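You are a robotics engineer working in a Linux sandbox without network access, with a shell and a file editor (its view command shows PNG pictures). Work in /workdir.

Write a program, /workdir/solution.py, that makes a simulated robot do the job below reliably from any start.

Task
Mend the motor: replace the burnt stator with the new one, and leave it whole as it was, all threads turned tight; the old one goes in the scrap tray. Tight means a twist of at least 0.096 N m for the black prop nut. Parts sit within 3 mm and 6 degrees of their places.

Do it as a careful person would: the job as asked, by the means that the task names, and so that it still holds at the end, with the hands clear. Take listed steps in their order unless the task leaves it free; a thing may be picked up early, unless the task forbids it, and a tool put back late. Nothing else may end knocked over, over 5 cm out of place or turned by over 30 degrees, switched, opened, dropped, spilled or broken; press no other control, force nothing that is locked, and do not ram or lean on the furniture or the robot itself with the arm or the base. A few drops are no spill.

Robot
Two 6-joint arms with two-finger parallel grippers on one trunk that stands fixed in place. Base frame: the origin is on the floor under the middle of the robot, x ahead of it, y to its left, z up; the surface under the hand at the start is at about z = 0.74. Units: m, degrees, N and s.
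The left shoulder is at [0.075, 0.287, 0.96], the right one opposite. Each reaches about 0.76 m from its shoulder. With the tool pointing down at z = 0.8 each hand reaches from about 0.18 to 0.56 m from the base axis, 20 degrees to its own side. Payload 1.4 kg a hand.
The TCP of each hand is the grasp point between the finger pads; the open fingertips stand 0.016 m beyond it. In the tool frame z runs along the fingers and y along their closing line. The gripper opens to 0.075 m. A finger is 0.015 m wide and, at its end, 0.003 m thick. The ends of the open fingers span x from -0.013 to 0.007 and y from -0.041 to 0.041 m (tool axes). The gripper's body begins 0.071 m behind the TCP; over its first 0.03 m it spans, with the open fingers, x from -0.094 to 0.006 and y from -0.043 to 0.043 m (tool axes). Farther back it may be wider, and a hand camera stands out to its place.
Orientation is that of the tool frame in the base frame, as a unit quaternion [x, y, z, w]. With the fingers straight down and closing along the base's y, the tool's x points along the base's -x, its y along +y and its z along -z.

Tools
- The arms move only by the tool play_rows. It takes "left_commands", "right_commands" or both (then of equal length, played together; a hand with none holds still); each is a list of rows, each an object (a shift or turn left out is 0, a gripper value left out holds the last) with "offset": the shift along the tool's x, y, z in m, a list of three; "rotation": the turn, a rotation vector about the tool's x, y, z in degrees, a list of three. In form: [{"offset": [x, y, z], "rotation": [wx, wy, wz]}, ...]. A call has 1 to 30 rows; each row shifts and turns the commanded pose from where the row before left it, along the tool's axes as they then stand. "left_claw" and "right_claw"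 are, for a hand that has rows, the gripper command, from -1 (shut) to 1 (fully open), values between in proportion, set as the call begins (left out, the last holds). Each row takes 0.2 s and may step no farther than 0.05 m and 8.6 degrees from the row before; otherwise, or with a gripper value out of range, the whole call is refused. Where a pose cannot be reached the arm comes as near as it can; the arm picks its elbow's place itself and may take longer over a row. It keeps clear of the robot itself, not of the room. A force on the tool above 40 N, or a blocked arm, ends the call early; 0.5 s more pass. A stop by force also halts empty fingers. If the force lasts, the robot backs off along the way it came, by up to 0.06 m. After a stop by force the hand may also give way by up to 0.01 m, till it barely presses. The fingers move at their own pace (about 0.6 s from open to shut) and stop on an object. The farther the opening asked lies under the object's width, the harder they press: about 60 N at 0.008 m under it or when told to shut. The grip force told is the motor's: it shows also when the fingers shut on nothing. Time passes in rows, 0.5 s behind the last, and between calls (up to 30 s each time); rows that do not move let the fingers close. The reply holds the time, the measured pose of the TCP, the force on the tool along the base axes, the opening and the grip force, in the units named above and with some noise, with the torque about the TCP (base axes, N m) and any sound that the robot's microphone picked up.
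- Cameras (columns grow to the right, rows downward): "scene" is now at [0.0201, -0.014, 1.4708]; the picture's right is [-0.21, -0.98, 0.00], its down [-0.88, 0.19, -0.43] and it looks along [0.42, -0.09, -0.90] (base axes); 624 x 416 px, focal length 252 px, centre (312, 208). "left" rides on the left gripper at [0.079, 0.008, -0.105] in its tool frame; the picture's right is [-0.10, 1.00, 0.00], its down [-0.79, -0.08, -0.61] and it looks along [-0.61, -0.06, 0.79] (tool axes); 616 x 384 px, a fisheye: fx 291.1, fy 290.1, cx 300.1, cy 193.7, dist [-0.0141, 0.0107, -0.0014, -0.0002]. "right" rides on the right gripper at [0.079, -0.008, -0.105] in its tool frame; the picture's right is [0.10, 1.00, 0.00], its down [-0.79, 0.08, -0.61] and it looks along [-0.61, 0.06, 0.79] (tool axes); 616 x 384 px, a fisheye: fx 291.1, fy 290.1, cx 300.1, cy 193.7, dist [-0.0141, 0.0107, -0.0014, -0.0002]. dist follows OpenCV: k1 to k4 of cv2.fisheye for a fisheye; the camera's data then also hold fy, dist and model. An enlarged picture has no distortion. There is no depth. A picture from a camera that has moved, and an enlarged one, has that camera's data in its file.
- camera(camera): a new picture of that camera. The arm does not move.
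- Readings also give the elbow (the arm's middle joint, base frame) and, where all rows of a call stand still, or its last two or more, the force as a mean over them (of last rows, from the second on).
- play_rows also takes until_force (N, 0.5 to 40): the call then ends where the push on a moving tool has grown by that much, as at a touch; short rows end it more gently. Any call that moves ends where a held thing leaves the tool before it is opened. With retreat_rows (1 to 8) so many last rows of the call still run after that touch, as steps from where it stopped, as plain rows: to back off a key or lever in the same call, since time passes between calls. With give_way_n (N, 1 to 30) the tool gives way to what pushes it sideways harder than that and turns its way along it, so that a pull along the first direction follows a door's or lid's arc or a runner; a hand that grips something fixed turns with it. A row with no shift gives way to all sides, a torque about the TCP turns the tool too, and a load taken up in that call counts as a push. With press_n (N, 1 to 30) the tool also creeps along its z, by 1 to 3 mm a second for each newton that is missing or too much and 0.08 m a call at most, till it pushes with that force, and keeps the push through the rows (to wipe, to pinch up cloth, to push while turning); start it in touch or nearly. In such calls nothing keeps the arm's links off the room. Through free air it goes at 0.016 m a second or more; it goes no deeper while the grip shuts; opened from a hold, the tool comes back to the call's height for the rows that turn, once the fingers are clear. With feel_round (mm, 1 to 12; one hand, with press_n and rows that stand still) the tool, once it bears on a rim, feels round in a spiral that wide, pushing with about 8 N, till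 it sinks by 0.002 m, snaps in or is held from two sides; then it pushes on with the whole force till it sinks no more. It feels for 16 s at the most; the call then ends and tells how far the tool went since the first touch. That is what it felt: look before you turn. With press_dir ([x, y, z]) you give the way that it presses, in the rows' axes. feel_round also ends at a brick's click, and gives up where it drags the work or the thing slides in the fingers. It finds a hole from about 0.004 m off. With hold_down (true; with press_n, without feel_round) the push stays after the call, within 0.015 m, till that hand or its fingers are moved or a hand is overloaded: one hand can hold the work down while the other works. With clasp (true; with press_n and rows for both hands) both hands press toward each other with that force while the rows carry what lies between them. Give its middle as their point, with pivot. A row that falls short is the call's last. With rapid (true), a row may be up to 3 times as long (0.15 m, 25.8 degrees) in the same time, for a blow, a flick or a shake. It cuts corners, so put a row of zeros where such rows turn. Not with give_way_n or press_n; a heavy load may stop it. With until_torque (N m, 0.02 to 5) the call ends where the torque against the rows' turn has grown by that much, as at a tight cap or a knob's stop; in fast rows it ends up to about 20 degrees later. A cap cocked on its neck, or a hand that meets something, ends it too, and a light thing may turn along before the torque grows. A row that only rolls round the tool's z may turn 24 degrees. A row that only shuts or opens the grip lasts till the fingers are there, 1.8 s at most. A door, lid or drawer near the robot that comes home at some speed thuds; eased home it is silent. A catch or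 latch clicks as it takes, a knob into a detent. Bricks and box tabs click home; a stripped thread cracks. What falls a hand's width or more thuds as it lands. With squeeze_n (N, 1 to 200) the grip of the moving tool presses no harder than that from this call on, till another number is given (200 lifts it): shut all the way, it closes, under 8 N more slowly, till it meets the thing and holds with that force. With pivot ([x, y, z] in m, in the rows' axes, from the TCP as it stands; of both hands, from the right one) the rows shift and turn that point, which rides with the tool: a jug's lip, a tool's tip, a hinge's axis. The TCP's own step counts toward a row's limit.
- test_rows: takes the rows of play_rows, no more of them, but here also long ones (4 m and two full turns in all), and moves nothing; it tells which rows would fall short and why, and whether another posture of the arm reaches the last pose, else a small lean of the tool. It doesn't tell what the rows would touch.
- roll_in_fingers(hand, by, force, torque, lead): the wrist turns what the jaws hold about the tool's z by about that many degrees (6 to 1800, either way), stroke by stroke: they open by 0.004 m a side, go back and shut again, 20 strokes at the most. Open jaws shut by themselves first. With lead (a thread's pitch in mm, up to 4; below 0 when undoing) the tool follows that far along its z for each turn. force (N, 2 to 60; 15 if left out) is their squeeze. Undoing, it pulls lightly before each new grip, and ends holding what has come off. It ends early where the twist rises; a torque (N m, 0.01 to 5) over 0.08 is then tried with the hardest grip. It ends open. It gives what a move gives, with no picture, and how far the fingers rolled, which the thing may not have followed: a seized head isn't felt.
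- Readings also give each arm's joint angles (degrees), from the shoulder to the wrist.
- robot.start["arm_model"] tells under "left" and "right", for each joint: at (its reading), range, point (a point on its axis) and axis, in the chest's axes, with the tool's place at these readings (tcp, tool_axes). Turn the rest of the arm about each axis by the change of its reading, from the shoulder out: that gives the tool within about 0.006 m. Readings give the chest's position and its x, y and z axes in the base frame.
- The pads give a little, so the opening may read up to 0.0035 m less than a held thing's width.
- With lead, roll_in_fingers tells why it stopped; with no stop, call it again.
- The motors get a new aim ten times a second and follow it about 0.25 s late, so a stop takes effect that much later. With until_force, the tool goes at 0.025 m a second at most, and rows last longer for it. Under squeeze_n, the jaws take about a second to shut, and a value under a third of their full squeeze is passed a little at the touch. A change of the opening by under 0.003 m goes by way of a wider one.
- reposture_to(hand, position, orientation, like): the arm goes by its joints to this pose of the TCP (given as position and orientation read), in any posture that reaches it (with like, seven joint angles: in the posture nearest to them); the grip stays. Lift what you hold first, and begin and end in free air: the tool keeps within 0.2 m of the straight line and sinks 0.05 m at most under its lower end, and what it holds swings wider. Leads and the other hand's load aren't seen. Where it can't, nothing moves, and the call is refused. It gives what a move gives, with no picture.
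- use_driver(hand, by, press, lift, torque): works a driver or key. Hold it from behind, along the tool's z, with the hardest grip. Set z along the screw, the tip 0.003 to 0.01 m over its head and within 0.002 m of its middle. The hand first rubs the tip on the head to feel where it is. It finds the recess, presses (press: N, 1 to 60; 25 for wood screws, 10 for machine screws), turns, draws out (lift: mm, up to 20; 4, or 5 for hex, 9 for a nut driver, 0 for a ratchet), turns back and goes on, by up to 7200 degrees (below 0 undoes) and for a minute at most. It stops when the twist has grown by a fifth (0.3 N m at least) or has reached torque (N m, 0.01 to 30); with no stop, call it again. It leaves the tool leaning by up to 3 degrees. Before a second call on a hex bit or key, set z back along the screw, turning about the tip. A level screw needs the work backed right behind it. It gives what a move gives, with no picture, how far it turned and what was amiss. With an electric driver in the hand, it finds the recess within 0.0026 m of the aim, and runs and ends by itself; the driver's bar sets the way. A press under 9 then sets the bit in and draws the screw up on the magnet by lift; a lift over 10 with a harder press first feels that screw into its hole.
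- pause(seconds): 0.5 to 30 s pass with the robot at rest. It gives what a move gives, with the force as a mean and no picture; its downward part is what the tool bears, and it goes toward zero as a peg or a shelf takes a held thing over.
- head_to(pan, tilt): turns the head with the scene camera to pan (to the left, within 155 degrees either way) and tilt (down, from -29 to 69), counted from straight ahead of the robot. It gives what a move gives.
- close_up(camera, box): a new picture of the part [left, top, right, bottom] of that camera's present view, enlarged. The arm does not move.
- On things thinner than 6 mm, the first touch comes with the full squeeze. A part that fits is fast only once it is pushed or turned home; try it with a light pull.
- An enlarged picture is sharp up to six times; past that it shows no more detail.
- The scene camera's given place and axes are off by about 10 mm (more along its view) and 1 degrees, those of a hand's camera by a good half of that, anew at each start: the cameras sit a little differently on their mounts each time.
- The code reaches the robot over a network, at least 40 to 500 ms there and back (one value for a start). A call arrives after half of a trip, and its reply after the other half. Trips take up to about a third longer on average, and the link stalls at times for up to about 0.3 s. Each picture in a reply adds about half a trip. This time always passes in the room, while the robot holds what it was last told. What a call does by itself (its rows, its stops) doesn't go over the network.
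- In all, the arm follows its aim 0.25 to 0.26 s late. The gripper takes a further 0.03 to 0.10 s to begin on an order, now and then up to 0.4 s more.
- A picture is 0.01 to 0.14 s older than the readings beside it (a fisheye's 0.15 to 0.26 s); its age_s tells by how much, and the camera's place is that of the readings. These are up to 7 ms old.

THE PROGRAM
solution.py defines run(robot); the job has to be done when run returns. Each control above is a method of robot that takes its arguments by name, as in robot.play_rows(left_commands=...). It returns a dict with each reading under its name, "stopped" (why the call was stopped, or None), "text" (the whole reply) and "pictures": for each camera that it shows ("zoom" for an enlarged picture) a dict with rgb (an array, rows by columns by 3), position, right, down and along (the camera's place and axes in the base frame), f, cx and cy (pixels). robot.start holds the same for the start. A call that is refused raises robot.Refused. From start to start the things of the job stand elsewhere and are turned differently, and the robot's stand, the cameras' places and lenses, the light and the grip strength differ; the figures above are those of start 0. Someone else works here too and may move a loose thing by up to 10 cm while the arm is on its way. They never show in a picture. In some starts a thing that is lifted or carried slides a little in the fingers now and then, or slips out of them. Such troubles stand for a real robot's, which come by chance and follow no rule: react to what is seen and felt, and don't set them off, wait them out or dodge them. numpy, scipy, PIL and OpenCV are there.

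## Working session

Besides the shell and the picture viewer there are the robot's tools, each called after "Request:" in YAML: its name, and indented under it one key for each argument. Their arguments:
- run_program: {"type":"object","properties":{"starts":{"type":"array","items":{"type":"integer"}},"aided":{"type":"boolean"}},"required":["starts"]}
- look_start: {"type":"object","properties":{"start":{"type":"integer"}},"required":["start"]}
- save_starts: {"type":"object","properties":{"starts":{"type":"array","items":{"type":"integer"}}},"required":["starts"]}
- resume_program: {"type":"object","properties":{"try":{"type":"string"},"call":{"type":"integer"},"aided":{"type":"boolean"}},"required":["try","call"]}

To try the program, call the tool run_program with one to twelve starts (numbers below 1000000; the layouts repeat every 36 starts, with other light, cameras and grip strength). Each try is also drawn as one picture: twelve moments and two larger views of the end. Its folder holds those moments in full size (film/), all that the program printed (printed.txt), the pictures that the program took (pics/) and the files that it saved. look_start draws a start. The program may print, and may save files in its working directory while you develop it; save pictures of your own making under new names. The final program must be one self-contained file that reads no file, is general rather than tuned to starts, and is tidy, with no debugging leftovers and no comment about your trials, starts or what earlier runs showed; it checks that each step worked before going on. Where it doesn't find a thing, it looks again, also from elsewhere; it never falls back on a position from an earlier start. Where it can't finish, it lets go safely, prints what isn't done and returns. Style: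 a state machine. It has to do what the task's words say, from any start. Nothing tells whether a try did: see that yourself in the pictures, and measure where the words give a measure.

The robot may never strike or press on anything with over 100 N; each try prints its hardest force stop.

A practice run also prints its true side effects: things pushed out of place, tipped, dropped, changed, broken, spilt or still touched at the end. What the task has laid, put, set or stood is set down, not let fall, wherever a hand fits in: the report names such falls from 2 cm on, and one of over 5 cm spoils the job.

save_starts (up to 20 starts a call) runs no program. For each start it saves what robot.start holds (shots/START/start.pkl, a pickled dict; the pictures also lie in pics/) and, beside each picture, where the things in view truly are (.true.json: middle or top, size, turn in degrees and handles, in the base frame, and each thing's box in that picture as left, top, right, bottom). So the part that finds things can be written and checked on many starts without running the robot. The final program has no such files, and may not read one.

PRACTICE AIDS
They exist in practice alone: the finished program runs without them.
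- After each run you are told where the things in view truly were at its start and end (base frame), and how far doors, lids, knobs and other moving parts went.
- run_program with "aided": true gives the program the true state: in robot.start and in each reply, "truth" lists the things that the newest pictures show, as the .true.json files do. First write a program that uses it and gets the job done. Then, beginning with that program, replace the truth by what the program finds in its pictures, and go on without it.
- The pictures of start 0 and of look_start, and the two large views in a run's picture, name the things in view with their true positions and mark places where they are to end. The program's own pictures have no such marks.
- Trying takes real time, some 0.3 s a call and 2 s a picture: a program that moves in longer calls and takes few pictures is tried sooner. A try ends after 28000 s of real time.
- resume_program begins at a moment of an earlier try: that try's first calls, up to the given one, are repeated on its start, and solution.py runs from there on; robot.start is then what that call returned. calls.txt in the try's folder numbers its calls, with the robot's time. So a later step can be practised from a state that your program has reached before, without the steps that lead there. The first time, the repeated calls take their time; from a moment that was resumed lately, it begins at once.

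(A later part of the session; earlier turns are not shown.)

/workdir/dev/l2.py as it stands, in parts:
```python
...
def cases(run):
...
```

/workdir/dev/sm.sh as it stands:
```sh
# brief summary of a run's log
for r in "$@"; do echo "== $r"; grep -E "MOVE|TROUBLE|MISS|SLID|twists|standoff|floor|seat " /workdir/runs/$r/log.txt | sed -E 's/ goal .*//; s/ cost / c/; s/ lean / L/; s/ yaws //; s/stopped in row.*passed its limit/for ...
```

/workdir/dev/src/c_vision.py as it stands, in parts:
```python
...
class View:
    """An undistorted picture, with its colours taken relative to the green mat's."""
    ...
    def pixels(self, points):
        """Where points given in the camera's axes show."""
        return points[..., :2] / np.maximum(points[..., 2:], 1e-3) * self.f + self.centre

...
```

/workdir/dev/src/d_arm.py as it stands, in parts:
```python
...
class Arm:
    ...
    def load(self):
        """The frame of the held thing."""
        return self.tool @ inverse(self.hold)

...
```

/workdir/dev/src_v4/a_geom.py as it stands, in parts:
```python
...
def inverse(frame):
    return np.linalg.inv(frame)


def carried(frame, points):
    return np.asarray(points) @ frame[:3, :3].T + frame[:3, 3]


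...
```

```bash
cd /workdir/dev; cat src/c_vision.py
```

```text
# ---------------------------------------------------------------- pictures

# How far a guessed pose may be off, along its x, y and z in m and about them in radians,
# and by how many pixels shade and blur may swell the outline.
FREE = (0.015, 0.015, 0.012, 0.04, 0.04, 0.1, 0.01)
TIPPED = (0.015, 0.015, 0.012, 0.12, 0.12, 0.1, 0.01)
STANDING = (0.004, 0.004, 0.0004, 0.01, 0.01, 0.08, 1.5)
SLID = (0.003, 0.003, 0.003, 0.15, 0.15, 0.15, 0.7)
ON_SHAFT = (0.0004, 0.0004, 0.005, 0.005, 0.005, 0.1, 1.0)
COCKED = (0.002, 0.002, 0.005, 0.15, 0.15, 0.15, 0.7)
MOUNTED = (0.01, 0.01, 0.01, 0.007, 0.007, 0.007, 0.01)
# A patch of pixels wider than the strokes of the lettering on the stand.
LETTERS = cv2.getStructuringElement(cv2.MORPH_ELLIPSE, (15, 15))


def ramp(values, low, high):
    return np.clip((values - low) / (high - low), 0, 1)


def sample(image, pixels):
    """Values of an image at pixel positions of any shape."""
    flat = np.asarray(pixels, np.float32).reshape(-1, 2)
    padded = np.resize(flat, (len(flat) // 1024 + 1, 1024, 2))
    values = cv2.remap(image, padded, None, cv2.INTER_LINEAR, borderMode=cv2.BORDER_REPLICATE)
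    return values.reshape(-1, *image.shape[2:])[:len(flat)].reshape(*pixels.shape[:-1], *image.shape[2:])


def camera_pose(picture):
    return pose(picture["position"], turn(turn_vector(np.c_[picture["right"], picture["down"], picture["along"]])))


def mat_colour(rgb):
    r, g, b = np.moveaxis(rgb + 4, 2, 0)
    mat = (r * b < 0.79 * g * g) & (r * b > 0.45 * g * g) & (r < g) & (b < 1.1 * g) & (g > 45) & (g < 250)
    return np.median(rgb[mat if mat.mean() > 0.01 else g > 0] + 1, axis=0)


class View:
    """An undistorted picture, with its colours taken relative to the green mat's."""

    def __init__(self, picture, green=None):
        self.rgb = cv2.GaussianBlur(np.asarray(picture["rgb"], np.float32), (0, 0), 0.7)
        self.size = np.array(self.rgb.shape[1::-1])
        self.f = picture["f"]
        self.centre = np.array([picture["cx"], picture["cy"]]) - 0.5
        self.camera = camera_pose(picture)
        self.green = mat_colour(self.rgb[::4, ::4]) if green is None else green
        self.colours = self.rgb / self.green
        self.maps = {}
        trunk = carried(inverse(self.camera), TRUNK)
        trunk = trunk[unit(trunk)[:, 2] > 0.25]
        self.hidden = self.cover([trunk] if len(trunk) else [], 10)
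        self.picture = picture  #DEV

    def map(self, name):
        """An image that is high where the picture has the named colour."""
        if name not in self.maps:
            r, g, b = np.moveaxis(self.colours, 2, 0)
            light = (r + g + b) / 3
            self.maps[name] = {
                "mat": lambda: ramp(np.hypot(r + b - 2 * g, 0.8 * (r - b)) / (light + 0.05), 0.30, 0.12),
                "grey": lambda: (1 - self.map("mat")) / 2,
                "pale": lambda: r > 0.95 * b,
                "black": lambda: 0.75 - light,
                "blue": lambda: cv2.morphologyEx(2 * np.maximum(b - np.maximum(g, 0.9 * r), 0), cv2.MORPH_CLOSE, LETTERS),
                "red": lambda: np.maximum(r - 1.4 * g - 2 * np.maximum(g - b, 0), 0) / (0.5 * r + 0.3),
                "orange": lambda: np.maximum(np.minimum(r - 1.5 * g, 2.5 * (g - b)), 0),
                "yellow": lambda: ramp((g - 1.3 * b - np.maximum(r - 1.9 * g, 0)) / (g + 0.1), 0.05, 0.3),
                "dark": lambda: -np.minimum(light, 1.2),
                "any": lambda: np.log(self.colours + 0.1) @ (1.2 * np.eye(3) - 0.2),
            }[name]().astype(np.float32)
        return self.maps[name]

    def slopes(self, name, scale):
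        """How a colour's map changes to the right and downward, over about scale pixels."""
        if (name, scale) not in self.maps:
            smooth = cv2.GaussianBlur(self.map(name), (0, 0), 0.8 * scale)
            self.maps[name, scale] = [2.5 * scale * np.gradient(smooth, axis=axis) for axis in (1, 0)]
        return self.maps[name, scale]

    def pixels(self, points):
        """Where points given in the camera's axes show."""
        return points[..., :2] / np.maximum(points[..., 2:], 1e-3) * self.f + self.centre

    def rays(self, pixels):
        flat = (np.asarray(pixels, float) - self.centre) / self.f
        return np.concatenate([flat, np.ones_like(flat[..., :1])], axis=-1)

    def shows(self, pixels, margin=2):
        return np.all((pixels >= margin) & (pixels <= self.size - 1 - margin), axis=-1)

    def cover(self, bodies, grow=0, mask=None):
        """Mask of what convex bodies, given in the camera's axes, cover."""
        mask = np.zeros(self.rgb.shape[:2], np.uint8) if mask is None else mask
        for body in bodies:
            hull = cv2.convexHull(np.clip(self.pixels(body), -9999, 9999).round().astype(np.int32))
            cv2.fillConvexPoly(mask, hull, 1)
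            if grow:
                cv2.polylines(mask, [hull], True, 1, 2 * grow)
        return mask

    def hide(self, frame, bodies, grow=4):
        """Leave out of account what lies behind bodies given in a frame."""
        self.cover([carried(inverse(self.camera) @ frame, body) for body in bodies], grow, self.hidden)

    def peep(self, frame, opening):
        """Leave out of account all that doesn't show through an opening given in a frame."""
        self.hidden |= 1 - self.cover([carried(inverse(self.camera) @ frame, opening)])


def outline(view, frame, body, spacing=4.0):
    """Points of a convex body that lie on its outline, with their pixels and outward normals."""
    seen = carried(frame, body)
    pixels = view.pixels(seen)
    first = cv2.convexHull(pixels.astype(np.float32), returnPoints=False)[:, 0]
    second = np.roll(first, -1)
    sides = pixels[second] - pixels[first]
    ends = np.r_[0, np.cumsum(np.linalg.norm(sides, axis=1))]
    marks = np.linspace(0, ends[-1], int(np.clip(ends[-1] / spacing, 24, 240)), endpoint=False)
    side = np.searchsorted(ends, marks, side="right") - 1
    share = (marks - ends[side]) / np.diff(ends)[side]
    a, b = first[side], second[side]
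    share = share * seen[a, 2] / (share * seen[a, 2] + (1 - share) * seen[b, 2])
    points = body[a] + share[:, None] * (body[b] - body[a])
    return points, view.pixels(carried(frame, points)), unit(sides[side, ::-1] * [1, -1])


def contours(view, frame, pieces):
    """What shows of each piece's outline: its colour, points, pixels and normals."""
    hidden = view.hidden.copy()
    for colour, body, solid in pieces:
        if colour:
            points, pixels, normals = outline(view, frame, body)
            keep = sample(hidden, pixels) == 0
            yield colour, points[keep], pixels[keep], normals[keep]
        if solid:
            view.cover([carried(frame, body)], 2, hidden)


def nearest_edges(view, colour, pixels, normals, reach):
    """How far out along each normal the named colour ends, and how clearly it does."""
    steps = np.arange(-reach - 1, reach + 1.01, 0.5)
    line = pixels[:, None] + steps[None, :, None] * normals[:, None]
    across = (normals[:, ::-1] * [1, -1])[:, None]
    values = sum(sample(view.map(colour), line + k * across) for k in (-1, 0, 1)) / 3
    fall = values[:, :-4] - values[:, 4:]
    if fall.ndim == 3:
        fall = np.linalg.norm(fall, axis=2)
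    steps = steps[2:-2]
    peaks = (fall[:, 1:-1] >= fall[:, :-2]) & (fall[:, 1:-1] > fall[:, 2:])
    merit = peaks * np.sqrt(np.maximum(fall[:, 1:-1], 0)) * np.exp(-0.5 * (steps[1:-1] / reach) ** 2)
    best, rows = merit.argmax(axis=1) + 1, np.arange(len(pixels))
    before, at, after = fall[rows, best - 1], fall[rows, best], fall[rows, best + 1]
    shift = np.clip(0.25 * (after - before) / np.maximum(2 * at - before - after, 1e-6), -0.25, 0.25)
    return steps[best] + shift, at * (merit.max(axis=1) > 0)


def fit(view, frame, drawing, slack, reaches, shift=(0, 0)):
    """Move a frame, given in the camera's axes, till its contours lie on the picture's edges.

    drawing(frame) yields the contours; slack is how far the frame may be off, and shift is a first
    move in pixels. Returns the frame and the share of the contours' points that met an edge.
    """
    spread = np.diag(np.square(slack))
    ray = view.rays(view.pixels(frame[:3, 3]) + shift)
    across = np.c_[np.eye(2), -ray[:2]]
    rows = np.c_[across @ frame[:3, :3], np.zeros((2, 4))]
    total = -spread @ rows.T @ np.linalg.solve(rows @ spread @ rows.T, across @ frame[:3, 3])
    frame, prior = nudged(frame, total[:6]), np.linalg.inv(spread)
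    for reach in reaches:
        found = []
        for colour, points, pixels, normals in drawing(frame):
            keep = view.shows(pixels)
            if keep.any():
                points, pixels, normals = points[keep], pixels[keep], normals[keep]
                gaps, strength = nearest_edges(view, colour, pixels, normals, reach)
                found.append((points, pixels + gaps[:, None] * normals, normals, ramp(strength, 0.03, 0.13)))
        if not found:
            return frame, 0.0
        points, edges, normals, trust = (np.concatenate(column) for column in zip(*found))
        for scale in np.maximum(np.array([1.0, 0.5, 0.3, 0.2]) * reach, 0.6):
            seen = carried(frame, points)
            gaps = ((edges - view.pixels(seen)) * normals).sum(axis=1) - total[6]
            slope = np.c_[normals, -(normals * seen[:, :2]).sum(axis=1) / seen[:, 2]]
            slope = slope * view.f / seen[:, 2:] @ frame[:3, :3]
            rows = np.c_[slope, np.cross(points, slope), np.ones(len(points))]
            weighted = rows.T * (trust / (1 + (gaps / scale) ** 2) ** 2) / 4
            step = np.linalg.solve(weighted @ rows + prior, weighted @ gaps - prior @ total)
            frame, total = nudged(frame, step[:6]), total + step
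    met = (np.abs(gaps) < np.maximum(0.0004 * view.f / seen[:, 2], 1.5)) & (trust > 0.3)
    view.last = (view.pixels(carried(frame, points)), edges, met)  #DEV
    return frame, met.sum() / max(len(met), 24)


def best_shifts(view, drawn, reach, count=3):
    """The shifts in pixels, within reach, that best lay drawn contours on edges, each with its merit."""
    step = max(1, round(reach / 18))
    grid = np.arange(-reach, reach + 1, step, dtype=np.float32)
    shifts = np.stack(np.meshgrid(grid, grid), axis=-1).reshape(-1, 1, 2)
    merit = np.zeros(len(shifts), np.float32)
    for colour, _, pixels, normals in drawn:
        if len(pixels):
            spots, normals = shifts + pixels[::2].astype(np.float32), normals[::2].astype(np.float32)
            dx, dy = (np.atleast_3d(sample(image, spots)) for image in view.slopes(colour, step))
            fall = -dx * normals[:, :1] - dy * normals[:, 1:]
            fall = np.linalg.norm(fall, axis=2) if fall.shape[2] > 1 else fall[..., 0]
            askew = np.linalg.norm(dx * normals[:, 1:] - dy * normals[:, :1], axis=2)
            merit += (np.tanh(np.maximum(fall - 1.5 * askew, 0) / 0.1) * view.shows(spots)).sum(axis=1)
    peaks = np.flatnonzero(merit == cv2.dilate(merit.reshape(len(grid), -1), np.ones((5, 5))).ravel())
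    return [(merit[k], shifts[k, 0]) for k in peaks[np.argsort(-merit[peaks])[:count]]]


def locate(view, pieces, guesses, reach, slack):
    """The pose, within reach of one of the guesses, at which pieces best fit a view, and how well."""
    def drawing(frame):
        return contours(view, frame, pieces)

    starts = []
    for guess in guesses:
        frame = inverse(view.camera) @ guess
        pixels = max(reach * view.f / max(frame[2, 3], 0.05), 2)
        starts += [(merit, shift, frame) for merit, shift in best_shifts(view, drawing(frame), pixels)]
    starts.sort(key=lambda start: -start[0])
    # The tray's outline is the only edge of its colour, so it can be sought from afar.
    reaches = (1.5 * pixels, pixels, pixels / 2, pixels / 4) * (pieces[0].colour == "yellow") + (10, 5, 3, 2)
    frame, share = max((fit(view, frame, drawing, slack, reaches, shift) for _, shift, frame in starts[:3]),
                       key=lambda result: result[1])
    fit(view, frame, drawing, [1e-6] * 6 + [slack[6]], (2,))  #DEV
    return view.camera @ frame, share


def locate_stand(view, above, guess, reach):
    """The stand's pose and how well it fits: found by its plate, then refined with the pieces above it."""
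    best = (guess, 0)
    for height, yaw in itertools.product((0, 0.012, -0.012), (0, 4, -4)):
        plate, _ = locate(view, unmarked(above) + BASE, [raised(turned(guess, yaw), height)], reach, FREE)
        for near in (0.001, 0.01):
            best = max(best, locate(view, above + BASE, [plate], near, FREE), key=lambda result: result[1])
            if best[1] > 0.86:
                return best
    return best


def coloured(view, thing, frame, colour, level=0.15):
    """The share of a thing's picture that has a colour."""
    inside = view.cover([carried(inverse(view.camera) @ frame, body) for body in thing.bodies]) > view.hidden
    return (view.map(colour)[inside] > level).sum() / max(inside.sum(), 1)


CELL = 0.0025
FIELD = np.stack(np.meshgrid(np.arange(0.1, 0.85, CELL), np.arange(-0.55, 0.55, CELL), [TABLE], indexing="ij"), -1)[:, :, 0]


def cell_of(points):
    """The column and the row of the table's cell under each point."""
    return ((points[..., :2] - FIELD[0, 0, :2]) / CELL)[..., ::-1]


def from_above(view, image, height=0.0):
    """An image of a view laid out over the table's cells; 0 where the view doesn't show them."""
    pixels = view.pixels(carried(inverse(view.camera), FIELD + height * UP))
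    return sample(np.float32(image) * (view.hidden == 0), pixels) * view.shows(pixels)


def footprint(thing, yaw, margin=0.0):
    """A filter over the cells that a thing covers, with a margin round it."""
    half = thing.size[:2] / 2 + margin
    ticks = np.arange(-int(np.hypot(*half) / CELL), int(np.hypot(*half) / CELL) + 1) * CELL
    spots = np.abs(np.stack(np.meshgrid(ticks, ticks, indexing="ij"), -1) @ rot("z", yaw)[:2, :2]) / half
    return np.float32((np.linalg.norm(spots, axis=2) if thing.is_round else spots.max(axis=2)) <= 1)


def disc(radius):
    return cv2.getStructuringElement(cv2.MORPH_ELLIPSE, (2 * round(radius / CELL) + 1,) * 2)


def likely_places(view, thing, count=3):
    """Poses at which a patch of a thing's colour and shape lies on the mat, the likeliest first."""
    height = min(thing.size[2], 0.012)
    patch = from_above(view, ramp(view.map(thing.colour), 0.05, 0.25), height)
    other = from_above(view, 1 - view.map("mat"), height)
    mat = 0.5 + from_above(view, view.map("mat") - 0.5, height)
    yaws = [0] if thing.is_round else np.arange(0, thing.period, 5)
    scores = []
    for yaw in yaws:
        inside, near, far = (footprint(thing, yaw, margin) for margin in (0, 0.007, 0.02))
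        ring = (cv2.filter2D(mat, -1, far) - cv2.filter2D(mat, -1, near)) / (far.sum() - near.sum())
        tinted, filled = (np.abs(cv2.filter2D(image, -1, inside)) / inside.sum() for image in (patch, other))
        scores.append(np.sqrt(tinted * filled) * ramp(ring, 0.15, 0.9))
    score, best = np.max(scores, axis=0), np.argmax(scores, axis=0)
    for _ in range(count):
        cell = np.unravel_index(score.argmax(), score.shape)
        if score[cell] < 0.2:
            return
        log("likely", thing.name, FIELD[cell][:2], yaws[best[cell]], round(float(score[cell]), 2))  #DEV
        yield pose(FIELD[cell], rot("z", yaws[best[cell]]))
        score[np.linalg.norm(FIELD - FIELD[cell], axis=2) < max(thing.size[0] / 2, 0.03)] = 0


def recognise(view, thing, guesses, reach, slack, least=0.62):
    """The pose of a thing near one of the guesses and how well it fits, or (None, 0) if it isn't there."""
    frame, share = locate(view, thing.looks(view, guesses[0]), guesses, reach, slack)
    log("recognise", thing.name, "q%.2f c%.2f" % (share, coloured(view, thing, frame, thing.colour)), (frame[:3, 3] * 1000).round(1), "d", ((frame - guesses[0])[:3, 3] * 1000).round(1), "yaw %.1f tilt %.1f" % (heading(frame), tilt(frame))); show(view, thing.name); dev_case(view, thing.name, guesses, reach, slack, frame)  #DEV
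    return (frame, share) if share > least and coloured(view, thing, frame, thing.colour) > 0.08 else (None, 0)


def recognise_lie(view, thing, spot, reach, least=0.62):
    """The pose of a thing that rests near a spot, whichever way up, or None if it isn't there."""
    best, most = None, -np.inf
    for guesses in thing.lies(spot):
        frame, share = recognise(view, thing, guesses, reach, TIPPED if tip_of(guesses[0]) == 90 else FREE, least)
        if frame is not None:
            drawn = contours(view, inverse(view.camera) @ frame, thing.looks(view, guesses[0]))
            explained = (share - 0.6) * sum(len(points) for _, points, _, _ in drawn)
            if explained > most:
                best, most = frame, explained
    return best


def recognise_felt(view, thing):
    """The pose of a thing near its frame, whose height is kept unless the picture speaks against it; or None."""
    guesses = thing.turns(thing.frame) if thing.is_round else [thing.frame]
    frame, share = recognise(view, thing, guesses, 0.006, TIPPED if tip_of(thing.frame) == 90 else STANDING)
    if share < 0.75:
        freed, freed_share = recognise(view, thing, guesses, 0.006, FREE)
        if freed_share > share + 0.12:
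            return freed
    return frame


def recognise_threaded(view, part, seat):
    """The pose of a part on the shaft: near its frame, or else caught askew on the way to its seat; or None."""
    frame, share = recognise(view, part, part.turns(part.frame), 0.003, ON_SHAFT)
    if frame is None or share < 0.75 and part.fallen:
        slants = [np.eye(3)] + [turn(rot("z", yaw)[0] / 4) for yaw in range(0, 360, 60)]
        guesses = [guess for height in np.arange(0, min(SHAFT_TOP - part.seat, 0.024), 0.003) for slant in slants
                   for guess in part.turns(seat @ pose(height * UP, slant))]
        caught, caught_share = recognise(view, part, guesses, 0.004, COCKED, 0.72)
        if caught_share > share:
            return caught
    return frame


def mistaken(view, thing, frame):
    """Whether the stator at a frame is the other one: the new one has bright copper windings."""
    face = frame if carried(inverse(frame), view.camera[:3, 3])[2] > 0 else frame @ thing.lie(180)
    red, _, blue = np.median(sample(view.colours, view.pixels(carried(inverse(view.camera) @ face, COPPER))), axis=0)
    return thing.pieces is (BURNT_STATOR if red - blue > 0.35 else NEW_STATOR)


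def find(view, thing, spots, reach, least):
    """The frame of a thing that rests near the first of the spots at which it shows, or None."""
    for spot in spots:
        frame = recognise_lie(view, thing, spot, reach, least)
        if frame is not None and not mistaken(view, thing, frame):
            foot = thing.ground(frame)[:3, 3]
            ray = foot - view.camera[:3, 3]
            return pose(ray * (spot[2, 3] - foot[2]) / ray[2]) @ thing.rested(frame)
    return None
```

```bash
cd /workdir/dev; cat src/b_model.py; cat ../runs/048_start78/log.txt | cut -c1-190 | head -90
```

```text
# ---------------------------------------------------------------- what the robot and the things look like

TABLE = 0.74
# The top of the trunk is a slab that overhangs the table.
TRUNK = box((-100, 0, 60, 100, 140, 160), range(-420, 421, 20), range(800, 861, 20))
TRUNK_FRONT, TRUNK_SPAN = 0.164, (0.792, 0.867)
OPENING, PLAY = 0.075, 0.016
PAD, TIP = pose((0, 0, 0.01)), pose((0, 0, 0.016))

# The outline of one finger in tool axes, y counted from its pad: up the pad's edge, down the back.
FINGER = np.array([(-38.8, 0, -32), (-16.9, 0, 1.9), (-4.5, 0, 15.5), (5.6, 0, 15.4),
                   (6.7, 2.5, 16), (6.7, 7.5, -12.2), (7, 18.9, -40)]) / 1000
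FINGER_ROOT = box((-60, 7), (0, 32), (-71,))
PALM = box((-94, 12), (-75, 75), (-68, -100))
WRIST = box((-94, 60), (-60, 60), (-100, -290))

# The room that the hand takes up: each finger from its tip to its root, the gripper's body, the camera.
FINGER_ROOM = [box((-17, 7), (0, 6), (2, 16)), box((-39, 7), (0, 16), (-32, 2)), box((-60, 7), (0, 32), (-71, -32))]
BODY_ROOM = [box((-94, 8), (-58, 58), (-71, -200)), box((0, 98), (-20, 20), (-95, -132))]
# What is kept off the trunk: the gripper, the camera, and the camera's line of sight to the pads.
HAND = np.vstack([box((-96, 8), (-65, 65), (-55, -75, -100)), box((-92, 6), (-30, 30), range(-220, -100, 30)),
                  *np.linspace(box((-70, 7), (-65, 65), (-55,)), box((-20, 20), (-34, 34), (16,)), 5),
                  box((36, 68, 102), (-15, 15), (-108, -134)), np.linspace((0.079, 0, -0.105), PAD[:3, 3], 10)])

# A convex piece of a thing. Its outline shows in the named colour; a solid one hides those after it.
Piece = namedtuple("Piece", "colour body solid", defaults=[True])


def both_fingers(points, opening):
    return [(points + (0, opening / 2, 0)) * (1, sign, 1) for sign in (1, -1)]


def rim(radius, height):
    return Piece("any", revolved((radius, height)), False)


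def around(count, body):
    return [body @ rot("z", 360 * k / count) for k in range(count)]


def placed(frame, pieces):
    return [piece._replace(body=carried(frame, piece.body)) for piece in pieces]


def unmarked(pieces):
    """The same pieces, there only to hide what lies behind them."""
    return [piece._replace(colour=None) for piece in pieces]


def turned_away(body, eye):
    """Whether a body is a flat face, looking away from the origin, that is seen from behind or nearly edge on."""
    sizes, axes = np.linalg.eigh(np.cov(body.T))
    return sizes[0] < 1e-12 and np.sign(axes[:, 0] @ body[0]) * axes[:, 0] @ unit(eye - body.mean(axis=0)) < 0.2


def rounded(corner, half_length, half_width):
    return np.vstack([corner + spot for spot in box((-half_length, half_length), (-half_width, half_width), (0,))])


BLADE = np.array([point for r, half, high, low in (
    (11, 6.8, 8.7, 3.3), (25, 9.3, 8.9, 3.3), (40, 11.5, 8.9, 3.3), (55, 12.9, 8.2, 3.5), (85, 11, 7.2, 4.4),
    (100, 8, 6.6, 4.8), (115, 2.4, 6, 5.1)) for point in ((r, half, high), (r, -half, low))]) / 1000
SPINNER = [Piece("any", revolved((9.05, 0.4), (9.05, 9.3), (7.15, 15), (2.25, 20)))]
KNURL, BOSS = Piece("any", revolved((11.7, 3.25), (11.7, 11))), Piece("any", revolved((8.5, 0.3), (8.5, 3.25)))
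NUT = [rim(3.15, 12), Piece("any", revolved((11.5, 12))), KNURL, BOSS]
NUT_UNDERSIDE = [rim(3.6, 0), Piece("any", revolved((8.2, 0))), BOSS, Piece("any", revolved((11.5, 3))), KNURL]
COLLAR = [rim(3.2, 9), Piece("any", revolved((9, 0), (9.4, 0.3), (9.4, 8.5), (8.9, 9)))]
PROPELLER = [rim(3.15, 10), Piece("any", revolved((11, 10))), Piece(None, box((-13, 13), (-6, 6), (3, 8))),
             *(Piece("any", blade) for blade in around(2, BLADE)), Piece("any", revolved((11, 0.6), (11, 9.5)))]
SPOKES = [Piece("any", spoke) for spoke in around(6, box((6, 20.5), (-2, 2), (15.2, 17.7)))]
DRUM = Piece("any", revolved((21, 0.3), (21, 13.3)), False)
BANDS = [Piece(None, revolved((21, 8.3), (21, 13.3))), Piece("red", revolved((21, 5), (21, 8))),
         Piece(None, revolved((21, 0), (21, 4.7)))]
BELL = [rim(3.2, 22), rim(7, 22), Piece(None, revolved((7.3, 14), (7.3, 22))), *SPOKES, rim(18.1, 13.9), DRUM, *BANDS]
BELL_UNDERSIDE = [rim(18.1, 0), rim(20.6, 0), DRUM, *BANDS[::-1], *SPOKES]
TOOTH = box((17.4,), (-3.8, 3.8), (0.6, 12.4))
SLOT = np.vstack([box((10.3,), (-0.25, 0.25), (14.6,)), box((15.6,), (-0.9, 0.9), (14.6,))]) @ rot("z", 15)
COILS = np.vstack(around(12, box((15.8,), (-3.1, 3.1), (12.4, 14.6))))
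CROWN = np.vstack(around(12, np.vstack([box((15.6,), (-3, 3), (14.6,)), TOOTH[1::2]])))
COPPER = revolved((13, 14.6))
CORE = [rim(7.3, 14.5), Piece("any", revolved((9.9, 14.5)))]
TEETH = [Piece("any", tooth, False) for tooth in around(12, TOOTH)]
BURNT_STATOR = [*CORE, Piece("any", CROWN), *TEETH]
NEW_STATOR = [*CORE, *(Piece("any", slot, False) for slot in around(6, SLOT)), Piece("orange", COILS),
              Piece(None, CROWN), *TEETH]
TRAY = [Piece("yellow", rounded(revolved((5, 0), (8, 21), (7.5, 24), count=16), 40, 40))]
BASE = [Piece(None, revolved((20, 39), (20, 46))), Piece(None, revolved((15, 16), (15, 40))),
        Piece("blue", rounded(revolved((2, 14), (1.85, 14.8), (1.4, 15.4), (0.8, 15.85), (0, 16), count=8), 63, 48))]
POST_TOP, SHAFT_TOP = 0.0675, 0.116
TRAY_FLOOR, TRAY_MOUTH = 0.004, box((-43, 43), (-43, 43), (24,))
THREAD_PITCH, THREAD_LENGTH = 0.001, 0.006
STROKE = 120


def bare_shaft(start):
    """What stands of the shaft and of the stator's post above a height."""
    shaft = Piece("any", revolved((3, np.clip(1000 * start, 67.5, 114)), (3, 114), (1.8, 116)))
    post = Piece("any", revolved((7, min(1000 * start, 64.5)), (7, 64.5), (5.7, 67.5)))
    return [piece for piece, top in ((shaft, SHAFT_TOP), (post, POST_TOP)) if start < top]


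class Thing:
    """A thing of the job. Lengths are given in mm; its frame lies in the middle of its underside.

    period: the turn after which it looks the same, 0 if it is round. seat: its height on the stand.
    width and foot: how wide it is where the fingers take it, and how far up that begins.
    gates: its heights at which its bore meets the end of the shaft or of the post.
    underside: its pieces as seen from below, if it can stand on its head and looks different then.
    known: whether it still stands at its frame. doubts: how often in a row a hand has looked for it in vain.
    fallen: whether it has slipped from the fingers and no hand has seen it stand well since.
    """

    def __init__(self, name, pieces, colour, size, period=0, seat=0, width=0, foot=0, gates=(116,), underside=None):
        self.name, self.pieces, self.underside, self.colour, self.period = name, pieces, underside, colour, period
        self.size, self.gates = np.array(size) / 1000, np.array(gates) / 1000
        self.seat, self.width, self.foot = seat / 1000, (width or size[1]) / 1000, foot / 1000
        self.is_round = period < 90
        self.points = lattice(self.size, self.is_round)
        self.frame = pose((TABLE + self.seat) * UP)
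        self.known, self.doubts, self.fallen = False, 0, False

    @property
    def bodies(self):
        return [piece.body for piece in self.pieces]

    def middle(self, frame):
        return carried(frame, self.size[2] / 2 * UP)

    def looks(self, view, frame):
        """The pieces by which the thing shows in a view."""
        eye, middle = carried(inverse(frame), view.camera[:3, 3]), self.size[2] / 2 * UP
        upper = eye[2] > middle[2] or self.pieces is SPINNER
        pieces = self.pieces if upper else self.underside or placed(self.lie(180), self.pieces)
        return [piece for piece in pieces if not turned_away(piece.body - middle, eye - middle)]

    def lie(self, tip):
        """The thing's frame when it rests on the origin with its top tipped toward x by so many degrees."""
        axes = rot("y", tip)
        return pose(np.abs(axes[2]) @ self.size / 2 * UP, axes) @ pose(-self.size[2] / 2 * UP)

    def height(self, frame):
        return self.size[0 if tip_of(frame) == 90 else 2]

    def ground(self, frame):
        """The level frame under the thing."""
        forward = heading(turned(frame, -tip_of(frame), "y"))
        return pose(self.middle(frame) - self.height(frame) / 2 * UP, rot("z", forward))

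    def rested(self, frame):
        """The nearest frame in which the thing can rest on something level."""
        return self.ground(frame) @ self.lie(tip_of(frame))

    def holds(self, tip, lean):
        """Poses in the thing's frame at which the tool, leaning so far from the thing's axis, can grip it."""
        height = (0 if tip else self.foot) + 0.0015 - (carried(inverse(PAD), FINGER) @ tool_axes(0, lean)[2]).min()
        step = 180 if tip == 90 else self.period if self.period in (30, 180) else 15
        base = self.lie(180 if tip == 180 else 0)
        return [base @ pose(height * UP, tool_axes(yaw, lean)) @ inverse(PAD) for yaw in range(0, 360, step)]

    def turns(self, frame, step=7.5):
        """The frame, turned through all the looks that the thing has."""
        return [turned(frame, wrapped(yaw, self.period or 360)) for yaw in np.arange(0, self.period or 1, step)]

    def lies(self, spot):
        """For each way in which the thing may rest on a spot, its frames there."""
        groups = [self.turns(spot) if self.is_round else [spot]]
        if self.fallen and self.is_round:
            sides = [self.turns(turned(spot, yaw) @ self.lie(90), 15) for yaw in np.arange(0, 360, 7.5)]
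            groups += [sum(sides[first:first + 3], []) for first in range(0, len(sides), 3)]
            groups += [self.turns(spot @ self.lie(180))] if self.underside else []
        return groups
[0]       TRUTH motor test stand [0.475, -0.212] [0.74, 0.856] yaw -173.0 tilt 0
[0]       TRUTH stator [0.475, -0.212] [0.786, 0.802] yaw -113.0 tilt 0
[0]       TRUTH motor bell [0.476, -0.212] [0.794, 0.816] yaw -173.0 tilt 0
[0]       TRUTH long propeller [0.476, -0.212] [0.816, 0.826] yaw -83.0 tilt 0
[0]       TRUTH orange collar [0.476, -0.212] [0.826, 0.835] yaw -173.0 tilt 0
[0]       TRUTH black prop nut [0.385, -0.07] [0.74, 0.752] yaw -33.0 tilt 180
[0]       TRUTH red spinner [0.403, -0.058] [0.74, 0.76] yaw -180.0 tilt 0
[0]       TRUTH burnt stator [0.601, -0.051] [0.744, 0.76] yaw -139.0 tilt 0
[0]       TRUTH scrap tray [0.608, -0.047] [0.74, 0.764] yaw -170.0 tilt 0
[0]       TRUTH motor leaflet [0.72, -0.312] [0.74, 1.005] yaw -137.0 tilt 0
[590] STATE recover prop nut cpu 0
 .591 r 1 {'right_claw': -0.573} t 922.8 p [ 375.2 -115.7  894.7] lag [ 0.1  0.3 -0.2] [-0.1  0.1 -0.6] F [0.09, -0.08, -0.14] Tz -0.02 w 15.9 0.0 
[591] STATE survey prop nut cpu 0
 .592 r 17  t 926.9 p [ 231.  -409.8 1008.9] lag [ 1.6 -1.4  0.9] [-0.6 -0.1 -0.3] F [-0.96, 0.24, -0.85] Tz -0.03 w 15.9 0.0 
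[593] mat shares {'motor': 0.02, 'scrap': 0.07, 'spinn': 0.57, 'burnt': 0.0, 'prop ': 1.0}
[593] likely prop nut [ 0.21   -0.1425] 0 0.48
[593] recognise prop nut q0.55 c0.51 [ 199.4 -156.2  740.4] d [-10.6 -13.7   0.4] yaw -0.0 tilt 0.1
[593] recognise prop nut q0.33 c0.96 [ 194.6 -144.1  748.6] d [-9.4 -1.6 -3.4] yaw 2.4 tilt 89.6
[593] recognise prop nut q0.33 c0.94 [ 192.1 -149.1  749. ] d [-12.3  -4.3  -3. ] yaw 55.4 tilt 89.5
[593] recognise prop nut q0.26 c1.00 [ 199.7 -136.9  748.7] d [-6.1  9.9 -3.3] yaw -114.6 tilt 90.3
[593] recognise prop nut q0.38 c0.95 [ 202.9 -146.3  750.5] d [-4.8  1.7 -1.5] yaw -160.2 tilt 90.3
[593] recognise prop nut q0.50 c0.45 [ 221.4 -146.   754.8] d [11.4  2.5  2.8] yaw -2.6 tilt 90.3
[593] recognise prop nut q0.88 c0.11 [ 217.7 -159.2  752.5] d [  5.5 -11.2   0.5] yaw -52.4 tilt 98.3
[593] recognise prop nut q0.93 c0.09 [ 223.9 -153.7  752.3] d [ 9.6 -6.9  0.3] yaw -45.1 tilt 100.8
[593] recognise prop nut q0.17 c0.93 [ 206.1 -148.7  749.5] d [-9.5 -3.9 -2.5] yaw 18.1 tilt 90.5
[593] recognise prop nut q0.33 c0.97 [ 207.7 -144.9  749.6] d [-8.3 -2.4 -2.4] yaw -9.7 tilt 90.5
[593] recognise prop nut q0.25 c0.95 [ 208.1 -141.   749.6] d [-7.4 -0.8 -2.4] yaw 21.3 tilt 90.2
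[593] recognise prop nut q0.42 c0.96 [ 209.2 -132.8  750.5] d [-5.   5.4 -1.5] yaw -27.1 tilt 90.0
[593] recognise prop nut q0.41 c0.97 [ 202.4 -137.4  749.8] d [-9.8 -0.5 -2.2] yaw 65.8 tilt 90.3
[593] recognise prop nut q0.58 c0.39 [ 200.  -149.7  755. ] d [-10.  -13.2   3. ] yaw 72.0 tilt 90.2
[593] recognise prop nut q0.65 c0.09 [ 213.9 -144.2  755.4] d [ 6.2 -7.2  3.4] yaw -51.2 tilt 86.4
[593] recognise prop nut q0.74 c0.07 [ 211.6 -147.3  754.5] d [ 5.8 -9.   2.5] yaw -40.5 tilt 84.8
[593] recognise prop nut q0.28 c0.95 [ 196.2 -142.7  749.2] d [-8.3 -2.5 -2.8] yaw -8.5 tilt 89.7
[593] recognise prop nut q0.51 c0.58 [ 199.6 -155.4  752. ] d [-10.4 -12.9   0. ] yaw 180.0 tilt 180.0
[593] STATE choose prop nut cpu 2
[593] MOVE prop nut right cost 1.31 lean -20 yaws [42, 96] goal [ 0.4861 -0.2237  0.835 ] 6
[593] STATE pick_up prop nut cpu 2
 .594 r 22 {'right_claw': 0.032} t 933.6 p [ 219.9 -150.8  799.7] lag [ 0.3 -1.4  3.4] [-0.3 -0.2  0.7] F [0.02, -0.28, 0.65] Tz 0.01 w 38.9 0.0 
[595] recognise prop nut q0.38 c0.64 [ 224.  -163.6  730.2] d [  4.4 -14.3  -9.8] yaw -47.9 tilt 0.1
[595] recognise prop nut q0.75 c0.36 [ 237.3 -149.4  763.7] d [21.7 -4.6 11.7] yaw 38.9 tilt 90.0
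[595] recognise prop nut q0.35 c0.96 [ 198.5 -155.8  763.5] d [-15.6  -9.1  11.5] yaw 168.2 tilt 97.4
[595] recognise prop nut q0.29 c0.96 [ 199.8 -149.4  764.8] d [-13.8  -0.4  12.8] yaw 178.3 tilt 95.1
[595] recognise prop nut q0.36 c0.98 [ 195.9 -152.8  749.9] d [-17.9  -1.5  -2.1] yaw -158.8 tilt 96.0
[595] recognise prop nut q0.38 c1.00 [ 185.6 -153.8  749.4] d [-29.5  -0.5  -2.6] yaw -138.8 tilt 95.8
[595] recognise prop nut q0.36 c0.65 [ 221.9 -170.1  750.1] d [  5.  -15.4  -1.9] yaw -98.3 tilt 90.4
[595] recognise prop nut q0.44 c0.90 [ 225.6 -164.9  743.4] d [ 6.3 -9.6 -8.6] yaw 100.5 tilt 89.0
[595] recognise prop nut q0.67 c0.17 [ 254.3 -153.1  758.9] d [32.7  1.9  6.9] yaw -33.0 tilt 90.6
[595] recognise prop nut q0.66 c0.18 [ 253.8 -153.5  756.8] d [30.3  0.2  4.8] yaw -19.6 tilt 90.6
[595] recognise prop nut q0.50 c0.93 [ 224.4 -166.7  745.5] d [ -0.6 -14.8  -6.5] yaw -24.9 tilt 91.8
[595] recognise prop nut q0.32 c0.95 [ 212.4 -145.6  754.2] d [-13.1   4.    2.2] yaw -173.2 tilt 88.7
[595] recognise prop nut q0.44 c1.00 [ 196.6 -144.   749.9] d [-28.6   3.4  -2.1] yaw 33.2 tilt 90.5
[595] recognise prop nut q0.42 c0.98 [ 204.9 -130.9  749.9] d [-19.1  14.4  -2.1] yaw -124.3 tilt 83.0
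[595] recognise prop nut q0.41 c0.98 [ 204.9 -130.7  747.7] d [-17.2  13.2  -4.3] yaw -112.7 tilt 85.9
[595] recognise prop nut q0.35 c0.89 [ 222.9 -152.3  745.1] d [ 3.1 -9.  -6.9] yaw 99.4 tilt 91.5
[595] recognise prop nut q0.72 c0.35 [ 242.  -145.   760.7] d [24.4 -1.4  8.7] yaw -60.5 tilt 89.1
[595] recognise prop nut q0.33 c0.94 [ 220.7 -157.4  752.7] d [ 1.2 -8.1  0.7] yaw 132.1 tilt 179.7
[595] TROUBLE the prop nut doesn't lie the way it seemed to
[595] STATE recover prop nut cpu 3
[595] STATE survey prop nut cpu 4
 .596 r 20  t 940.1 p [ 230.9 -408.  1008.1] lag [1.5 0.3 0.1] [-0.1 -0.2 -0.4] F [-1.07, 0.44, -0.84] Tz -0.02 w 38.9 0.0 
[597] mat shares {'motor': 0.02, 'scrap': 0.07, 'spinn': 0.58, 'burnt': 0.0, 'prop ': 1.0}
[597] likely prop nut [ 0.21   -0.1425] 0 0.5
[597] recognise prop nut q0.50 c0.57 [ 201.5 -154.1  740.4] d [ -8.5 -11.6   0.4] yaw 0.0 tilt 0.1
[597] recognise prop nut q0.25 c0.95 [ 196.1 -143.   749.3] d [-7.9 -0.5 -2.7] yaw 11.8 tilt 89.7
[597] recognise prop nut q0.38 c0.95 [ 193.1 -147.2  749.1] d [-11.4  -2.4  -2.9] yaw 65.9 tilt 89.6
[597] recognise prop nut q0.10 c0.00 [ 217.3 -157.8  757. ] d [ 11.5 -11.1   5. ] yaw 58.8 tilt 89.9
[597] recognise prop nut q0.33 c0.93 [ 207.  -144.4  750.4] d [-0.7  3.7 -1.6] yaw -166.3 tilt 90.0
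[597] recognise prop nut q0.54 c0.39 [ 222.2 -146.8  755.5] d [12.2  1.7  3.5] yaw 32.0 tilt 89.8
[597] recognise prop nut q0.89 c0.13 [ 217.7 -159.2  752.5] d [  5.4 -11.2   0.5] yaw -52.5 tilt 98.3
[597] recognise prop nut q0.93 c0.10 [ 223.7 -153.9  752.3] d [ 9.4 -7.1  0.3] yaw -45.0 tilt 100.8
[597] recognise prop nut q0.25 c0.90 [ 205.7 -149.9  749.6] d [-9.8 -5.1 -2.4] yaw 7.4 tilt 90.5
[597] recognise prop nut q0.29 c0.89 [ 207.2 -147.5  749.8] d [-8.8 -5.  -2.2] yaw -5.5 tilt 90.6
[597] recognise prop nut q0.29 c0.95 [ 206.7 -142.1  749.5] d [-8.8 -1.9 -2.5] yaw 73.9 tilt 90.1
[597] recognise prop nut q0.25 c0.94 [ 205.4 -136.5  749.9] d [-8.9  1.7 -2.1] yaw -136.7 tilt 89.6
[597] recognise prop nut q0.38 c0.92 [ 199.5 -141.1  750.2] d [-12.8  -4.2  -1.8] yaw 84.2 tilt 90.4
[597] recognise prop nut q0.52 c0.40 [ 198.4 -150.3  754.7] d [-11.6 -13.8   2.7] yaw 51.6 tilt 90.1
[597] recognise prop nut q0.64 c0.10 [ 214.5 -143.   756.2] d [ 6.8 -6.1  4.2] yaw -55.3 tilt 86.6
[597] recognise prop nut q0.75 c0.07 [ 214.2 -144.7  754.7] d [ 8.4 -6.4  2.7] yaw -42.6 tilt 84.8
[597] recognise prop nut q0.30 c0.95 [ 196.3 -142.8  749.2] d [-8.2 -2.6 -2.8] yaw -13.6 tilt 89.7
[597] recognise prop nut q0.49 c0.61 [ 200.7 -154.   752.1] d [ -9.3 -11.5   0.1] yaw 180.0 tilt 180.0
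[597] STATE choose prop nut cpu 5
[597] MOVE prop nut right cost 14.74 lean -38 tip 90>8 yaws [-46, 0] goal [ 0.4642 -0.125   0.7417] 0
[597] STATE pick_up prop nut cpu 12
 .598 r 19 {'right_claw': 0.032} t 953.0 p [ 220.4 -153.6  812.2] lag [-2.  -0.8  1.3] [-0.3 -0.1  0.8] F [0.01, -0.25, 0.55] Tz 0.03 w 38.9 0.1 
[599] recognise prop nut q0.27 c0.70 [ 206.5 -159.1  744.3] d [-12.8  -9.6   4.3] yaw -46.1 tilt 0.1
[599] recognise prop nut q0.69 c0.29 [ 233.3 -133.8  745.2] d [18.2 11.4 -6.8] yaw 132.6 tilt 91.7
[599] recognise prop nut q0.27 c1.00 [ 197.  -134.1  752.4] d [-16.8  13.    0.4] yaw 156.7 tilt 93.5
[599] recognise prop nut q0.37 c0.99 [ 200.9 -134.1  755.4] d [-12.5  15.3   3.4] yaw -173.0 tilt 92.1
[599] recognise prop nut q0.30 c0.69 [ 199.4 -164.9  748.9] d [-14.3 -13.2  -3.1] yaw -144.9 tilt 91.0
[599] recognise prop nut q0.18 c0.67 [ 208.2 -178.4  750.5] d [ -6.8 -24.8  -1.5] yaw -130.3 tilt 90.5
```

```bash
cd /workdir/dev; ls ../runs/048_start78/pics | head -8; ls ../runs/048_start78/; cat h.py; cat devlog.py; sh sm.sh 038_start78 | tail -40 | cut -c1-170
```

```text
650_zoom.json
650_zoom.png
652_zoom.json
652_zoom.png
654_zoom.json
654_zoom.png
656_zoom.json
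656_zoom.png
calls.txt
cases.pkl
dbg
film
film.png
log.txt
pics
printed.txt
solution.py
st
"""offline harness: rebuild the views of a run"""
import sys,os,re,glob,json,pickle,cv2,numpy as np
os.makedirs('/tmp/w',exist_ok=True); os.chdir('/tmp/w')
sys.path.insert(0,'/workdir'); sys.path.insert(0,'/workdir/dev')
import solution as S
from solution import *
from u import tile
def pics(run):
    d='/workdir/runs/'+run
    calls=[int(l.split()[0]) for l in open(d+'/calls.txt') if 'close_up' in l]
    fs=sorted(glob.glob(d+'/pics/*_zoom.png'),key=lambda f:int(os.path.basename(f).split('_')[0]))
    assert len(fs)==len(calls),(len(fs),len(calls))
    return dict(zip(calls,fs))
def picture(f):
    p=json.load(open(f[:-4]+'.json')); p['rgb']=cv2.imread(f)[...,::-1]; return p
def job_at(run,n):
    fs=[f for f in sorted(glob.glob('/workdir/runs/%s/st/*.pkl'%run))]
    f=min(fs,key=lambda f:abs(int(f[-8:-4])-n)+(999 if f[-8:-4]=='0000' else 0))
    return S.dev_load(f,None)
def old_view(run,n):
    L=open('/workdir/runs/%s/log.txt'%run).read().split('\n')
    last=[l for l in L if re.match(r' \.(\d+) ',l) and int(l.split()[0][1:])<n][-1]
    job=job_at(run,n); arm=job.arms[0 if last.split()[1]=='r' else 1]
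    w=float(re.search(r' w ([\d.]+)',last).group(1))/1000
    p=picture(pics(run)[n]); j0=job_at(run,-999) ; j0=S.dev_load('/workdir/runs/%s/st/0000.pkl'%run,None)
    read=camera_pose(p)@j0.arms[job.arms.index(arm)].mount
    tool=pose(read[:3,3]+arm.shift,arm.twist@read[:3,:3])
    v=View(p,arm.green); v.camera=tool@inverse(arm.mount)
    halves = (np.vstack([FINGER[1:6], FINGER[5] * (1, 0, 1)]), np.vstack([FINGER[[0, 1, 5, 6]], FINGER_ROOT]))
    v.hide(tool, [PALM, *(body for half in halves for body in both_fingers(half, w))])
    v.tool=tool; v.w=w
    return v,job
def old_cases(run,name):
    out={}
    for l in open('/workdir/runs/%s/log.txt'%run):
        m=re.match(r'\[(\d+)\] recognise %s q\S+ c\S+ \[(.*?)\] d \[(.*?)\] yaw (\S+)'%name,l)
        if m and int(m.group(1))>5: out.setdefault(int(m.group(1)),pose((np.fromstring(m.group(2),sep=' '))/1000,rot('z',float(m.group(4)))))
    return out
def drawn(view,text=''):
    im=np.ascontiguousarray((255*(view.rgb/255)**0.6).astype('u1'))
    uv,e,met=view.last[:3]
    for q,m in zip(uv,met): cv2.circle(im,tuple(np.round(np.clip(q,-999,1999)*16).astype(int)),12,(0,255,0) if m else (255,0,255),-1,cv2.LINE_AA,4)
    cv2.putText(im,text,(4,16),0,.55,(255,255,0),1); return im
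def crop(im,view,frame,r,size=450):
    p=carried(inverse(view.camera),frame); c=view.pixels(p); h=r*view.f/p[2]
    M=np.array([[size/2/h,0,size/2-c[0]*size/2/h],[0,size/2/h,size/2-c[1]*size/2/h]]); return cv2.warpAffine(im,M,(size,size),flags=cv2.INTER_CUBIC)
def new_cases(run,name=None):
    P=pics(run); f=open('/workdir/runs/%s/cases.pkl'%run,'rb')
    while True:
        try: n,nm,cam,green,hid,guesses,reach,slack,frame=pickle.load(f)
        except EOFError: return
        if name and nm!=name: continue
        def mk(n=n,cam=cam,green=green,hid=hid):
            v=View(picture(P[n]),green); v.camera=cam; v.hidden=cv2.imdecode(hid,0); return v
        yield n,nm,mk,guesses,reach,slack,frame
def bench_for(stand_frame,stack):
    b=Bench(); T={t.name:t for t in b.things}; b.stand.frame=stand_frame; b.stack=[]
    for nm,fr in stack: T[nm].frame=fr; b.stack.append(T[nm])
    return b

import pickle, os, time
np.set_printoptions(precision=4,suppress=True,linewidth=200)
_N=[0,0]
_LOG=open('log.txt','w',buffering=1)
def log(*a): print('[%d]'%_N[0],*a,file=_LOG)
_STD=('t:','left_','right_','chest','head pan',"right joints allow","left joints allow")
def log_call(arm,control,arguments,reply):
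    extra=[l for l in reply['text'].split('\n') if not l.startswith(_STD)]
    a={k:(round(v,3) if isinstance(v,float) else v) for k,v in arguments.items() if 'commands' not in k and k!='hand'}
    n=len(arguments.get(arm.side+'_commands',[]))
    print(' .%d'%_N[0],arm.side[0],n,a or '','t',reply['t'],'p',((arm.tool@PAD)[:3,3]*1000).round(1),'lag',((arm.read-arm.aim)[:3,3]*1000).round(1),np.degrees(turn_vector(arm.read[:3,:3]@arm.aim[:3,:3].T)).round(1),'F',arm.reading('mean force'),'Tz',arm.reading('wrist_torque')[2],'w',round(arm.width*1000,1),arm.reading('gripper_force'),' | '.join(extra),file=_LOG)
_SPY=[]
class Spy:
    def __init__(s,robot): s._r=robot; s.start=robot.start; s.Refused=robot.Refused; s.truth={}; _SPY.append(s); s.note(robot.start)
    def note(s,r):
        for t in r.get('truth') or []:
            if 'centre' in t and 'arm' not in t['name'] and t['centre'][1]>-.45:
                o=s.truth.get(t['name']); s.truth[t['name']]=t
                if o is None or any(o[k]!=t[k] for k in('centre','yaw','tilt')): log('      TRUTH',t['name'],t['centre'][:2],t['foot_top_z'],'yaw',t['yaw'],'tilt',t['tilt'])
    def __getattr__(s,n):
        def f(**k):
            r=getattr(s._r,n)(**k); _N[0]+=1; s.note(r)
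            return r
        return f
def dump(tag,x):
    os.makedirs('dbg',exist_ok=True); pickle.dump(x,open('dbg/%03d_%s.pkl'%(_N[0],tag),'wb'))
def show(view,tag):
    im=view.rgb.astype('u1')
    if hasattr(view,'last'):
        uv,e,met=view.last[:3]
        for q,m in zip(uv,met): cv2.circle(im,tuple(np.round(np.clip(q,-999,1999)*16).astype(int)),12,(0,255,0) if m else (255,0,255),-1,cv2.LINE_AA,4)
    os.makedirs('dbg',exist_ok=True)
    cv2.imwrite('dbg/%03d_%s.jpg'%(_N[0],tag.replace(' ','_')),im[...,::-1])
def dev_truth():
    s=_SPY[0]
    if s.truth: s.camera(camera='scene')
DEV_TROUBLES=1
RESUME=None
import io
class _P(pickle.Pickler):
    def persistent_id(s,o):
        if isinstance(o,Spy): return 'robot'
        if isinstance(o,type) and globals().get(o.__name__) is o and o.__name__ in('Job','Arm','Bench','Thing','View','Piece','Move','Place','Raking'): return o.__name__
def dev_keep(job,state):
    job.dev_state=state.__name__; job.arms[0].readings.pop('pictures',None); os.makedirs('st',exist_ok=True)
    with open('st/%04d.pkl'%_N[0],'wb') as f: _P(f).dump(job)
def dev_load(f,robot):
    class U(pickle.Unpickler):
        def persistent_load(s,n): return robot if n=='robot' else globals()[n]
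    return U(open(f,'rb')).load()
def dev_resume(robot):
    job=dev_load('/workdir/runs/%s/st/%04d.pkl'%RESUME,robot); _N[0]=RESUME[1]; job.run()
def dev_case(view,name,guesses,reach,slack,frame):
    with open('cases.pkl','ab') as f: pickle.dump((_N[0],name,view.camera,view.green,cv2.imencode('.png',view.hidden)[1],guesses,reach,slack,frame),f)
== 038_start78

[7] MOVE spinner right c0.41 L5[36, 30]; floor 0.1;
[40] MOVE prop nut right c0.22 L5[6, 6]; SLID;
[150] MOVE prop nut right c0.40 L6[66, -2]; floor -0.6;
[167] MOVE collar right c0.57 L5[6, 60]; floor -1.5;
[201] MOVE propeller right c0.33 L10[6, 20]; floor -0.8;
[233] MOVE bell right c0.33 L5[21, 15]; floor -0.0;
[268] MOVE burnt stator right c5.15 L10[6, 30]; floor 0.5;
[299] MOVE burnt stator right c2.98 L40[-1, 10]; floor -1.7; floor -0.1;
[336] MOVE new stator left c3.29 L25[-37, -30];
[341] MOVE new stator left c3.04 L20[-37, -30]; floor 0.1; floor 0.9;
[379] MOVE new stator right c0.13 L10[30, 36]; floor -0.6; seat 0.1; standoff -0.1 yaw -0.5;
[432] MOVE bell right c0.13 L5[30, 36]; floor -0.1; seat -0.9; standoff -0.1 yaw 0.1;
[476] MOVE propeller right c0.14 L10[21, 6]; floor 0.3; seat -0.1; standoff -0.6 yaw 0.2;
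[526] MOVE collar right c0.14 L5[60, 6]; floor 1.2; seat -0.5; standoff -0.5 yaw -0.4; standoff prop yaw 0.2;
[569] MOVE prop nut right c0.20 L5[-14, 51]; floor -0.4;
[590] TROUBLE the prop nut is no longer in the fingers;
[593] MOVE prop nut right c15.38 L-0 tip 90>90[-40, 90];
[595] TROUBLE the prop nut doesn't lie the way it seemed to;
[597] MOVE prop nut right c2.80 L43 tip 180>98[20, 105]; floor -0.9;
[614] TROUBLE the fingers shut to 0.0 mm, which is not the prop nut's width;
[617] MOVE prop nut right c0.35 L-0[49, -84];
[619] TROUBLE the prop nut doesn't lie the way it seemed to;
[621] MOVE prop nut right c0.71 L15[34, 81];
[623] TROUBLE the prop nut doesn't lie the way it seemed to;
[625] MOVE prop nut right c16.53 L-0 tip 90>90[-40, 90];
[627] TROUBLE the prop nut doesn't lie the way it seemed to;
[629] MOVE prop nut right c2.68 L43 tip 180>98[50, -90]; floor -0.6; SLID; floor 8.1;
[663] MOVE prop nut right c2.04 L-38 tip 90>8[-100, 0];
[665] TROUBLE the prop nut doesn't show where it was;
[667] MOVE prop nut right c2.74 L-38 tip 90>8[-100, 0];
[669] TROUBLE the prop nut doesn't show where it was;
```

```bash
cd /workdir/dev; cat > s5.py <<'E'
from h import *
d=pickle.load(open('/workdir/runs/048_start78/dbg/593_chart.pkl','rb'))
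pic=d[0]
f=open('/workdir/runs/048_start78/cases.pkl','rb')
n,nm,cam,green,hid,guesses,reach,slack,frame=pickle.load(f)
v=View(pic); v.hidden=cv2.imdecode(hid,0)
im=np.ascontiguousarray(pic['rgb']).copy()
c,_=cv2.findContours(v.hidden,cv2.RETR_LIST,cv2.CHAIN_APPROX_NONE); cv2.drawContours(im,c,-1,(255,0,255),1)
for p in [(0.21,-0.1425,.746),(0.385,-0.07,.746)]:
    cv2.circle(im,tuple(v.pixels(carried(inverse(v.camera),np.array(p))).astype(int)),25,(255,255,0),1)
cv2.imwrite('/tmp/m.png',im[...,::-1]); print(im.shape)
E
./py s5.py
```

```text
(416, 624, 3)
```

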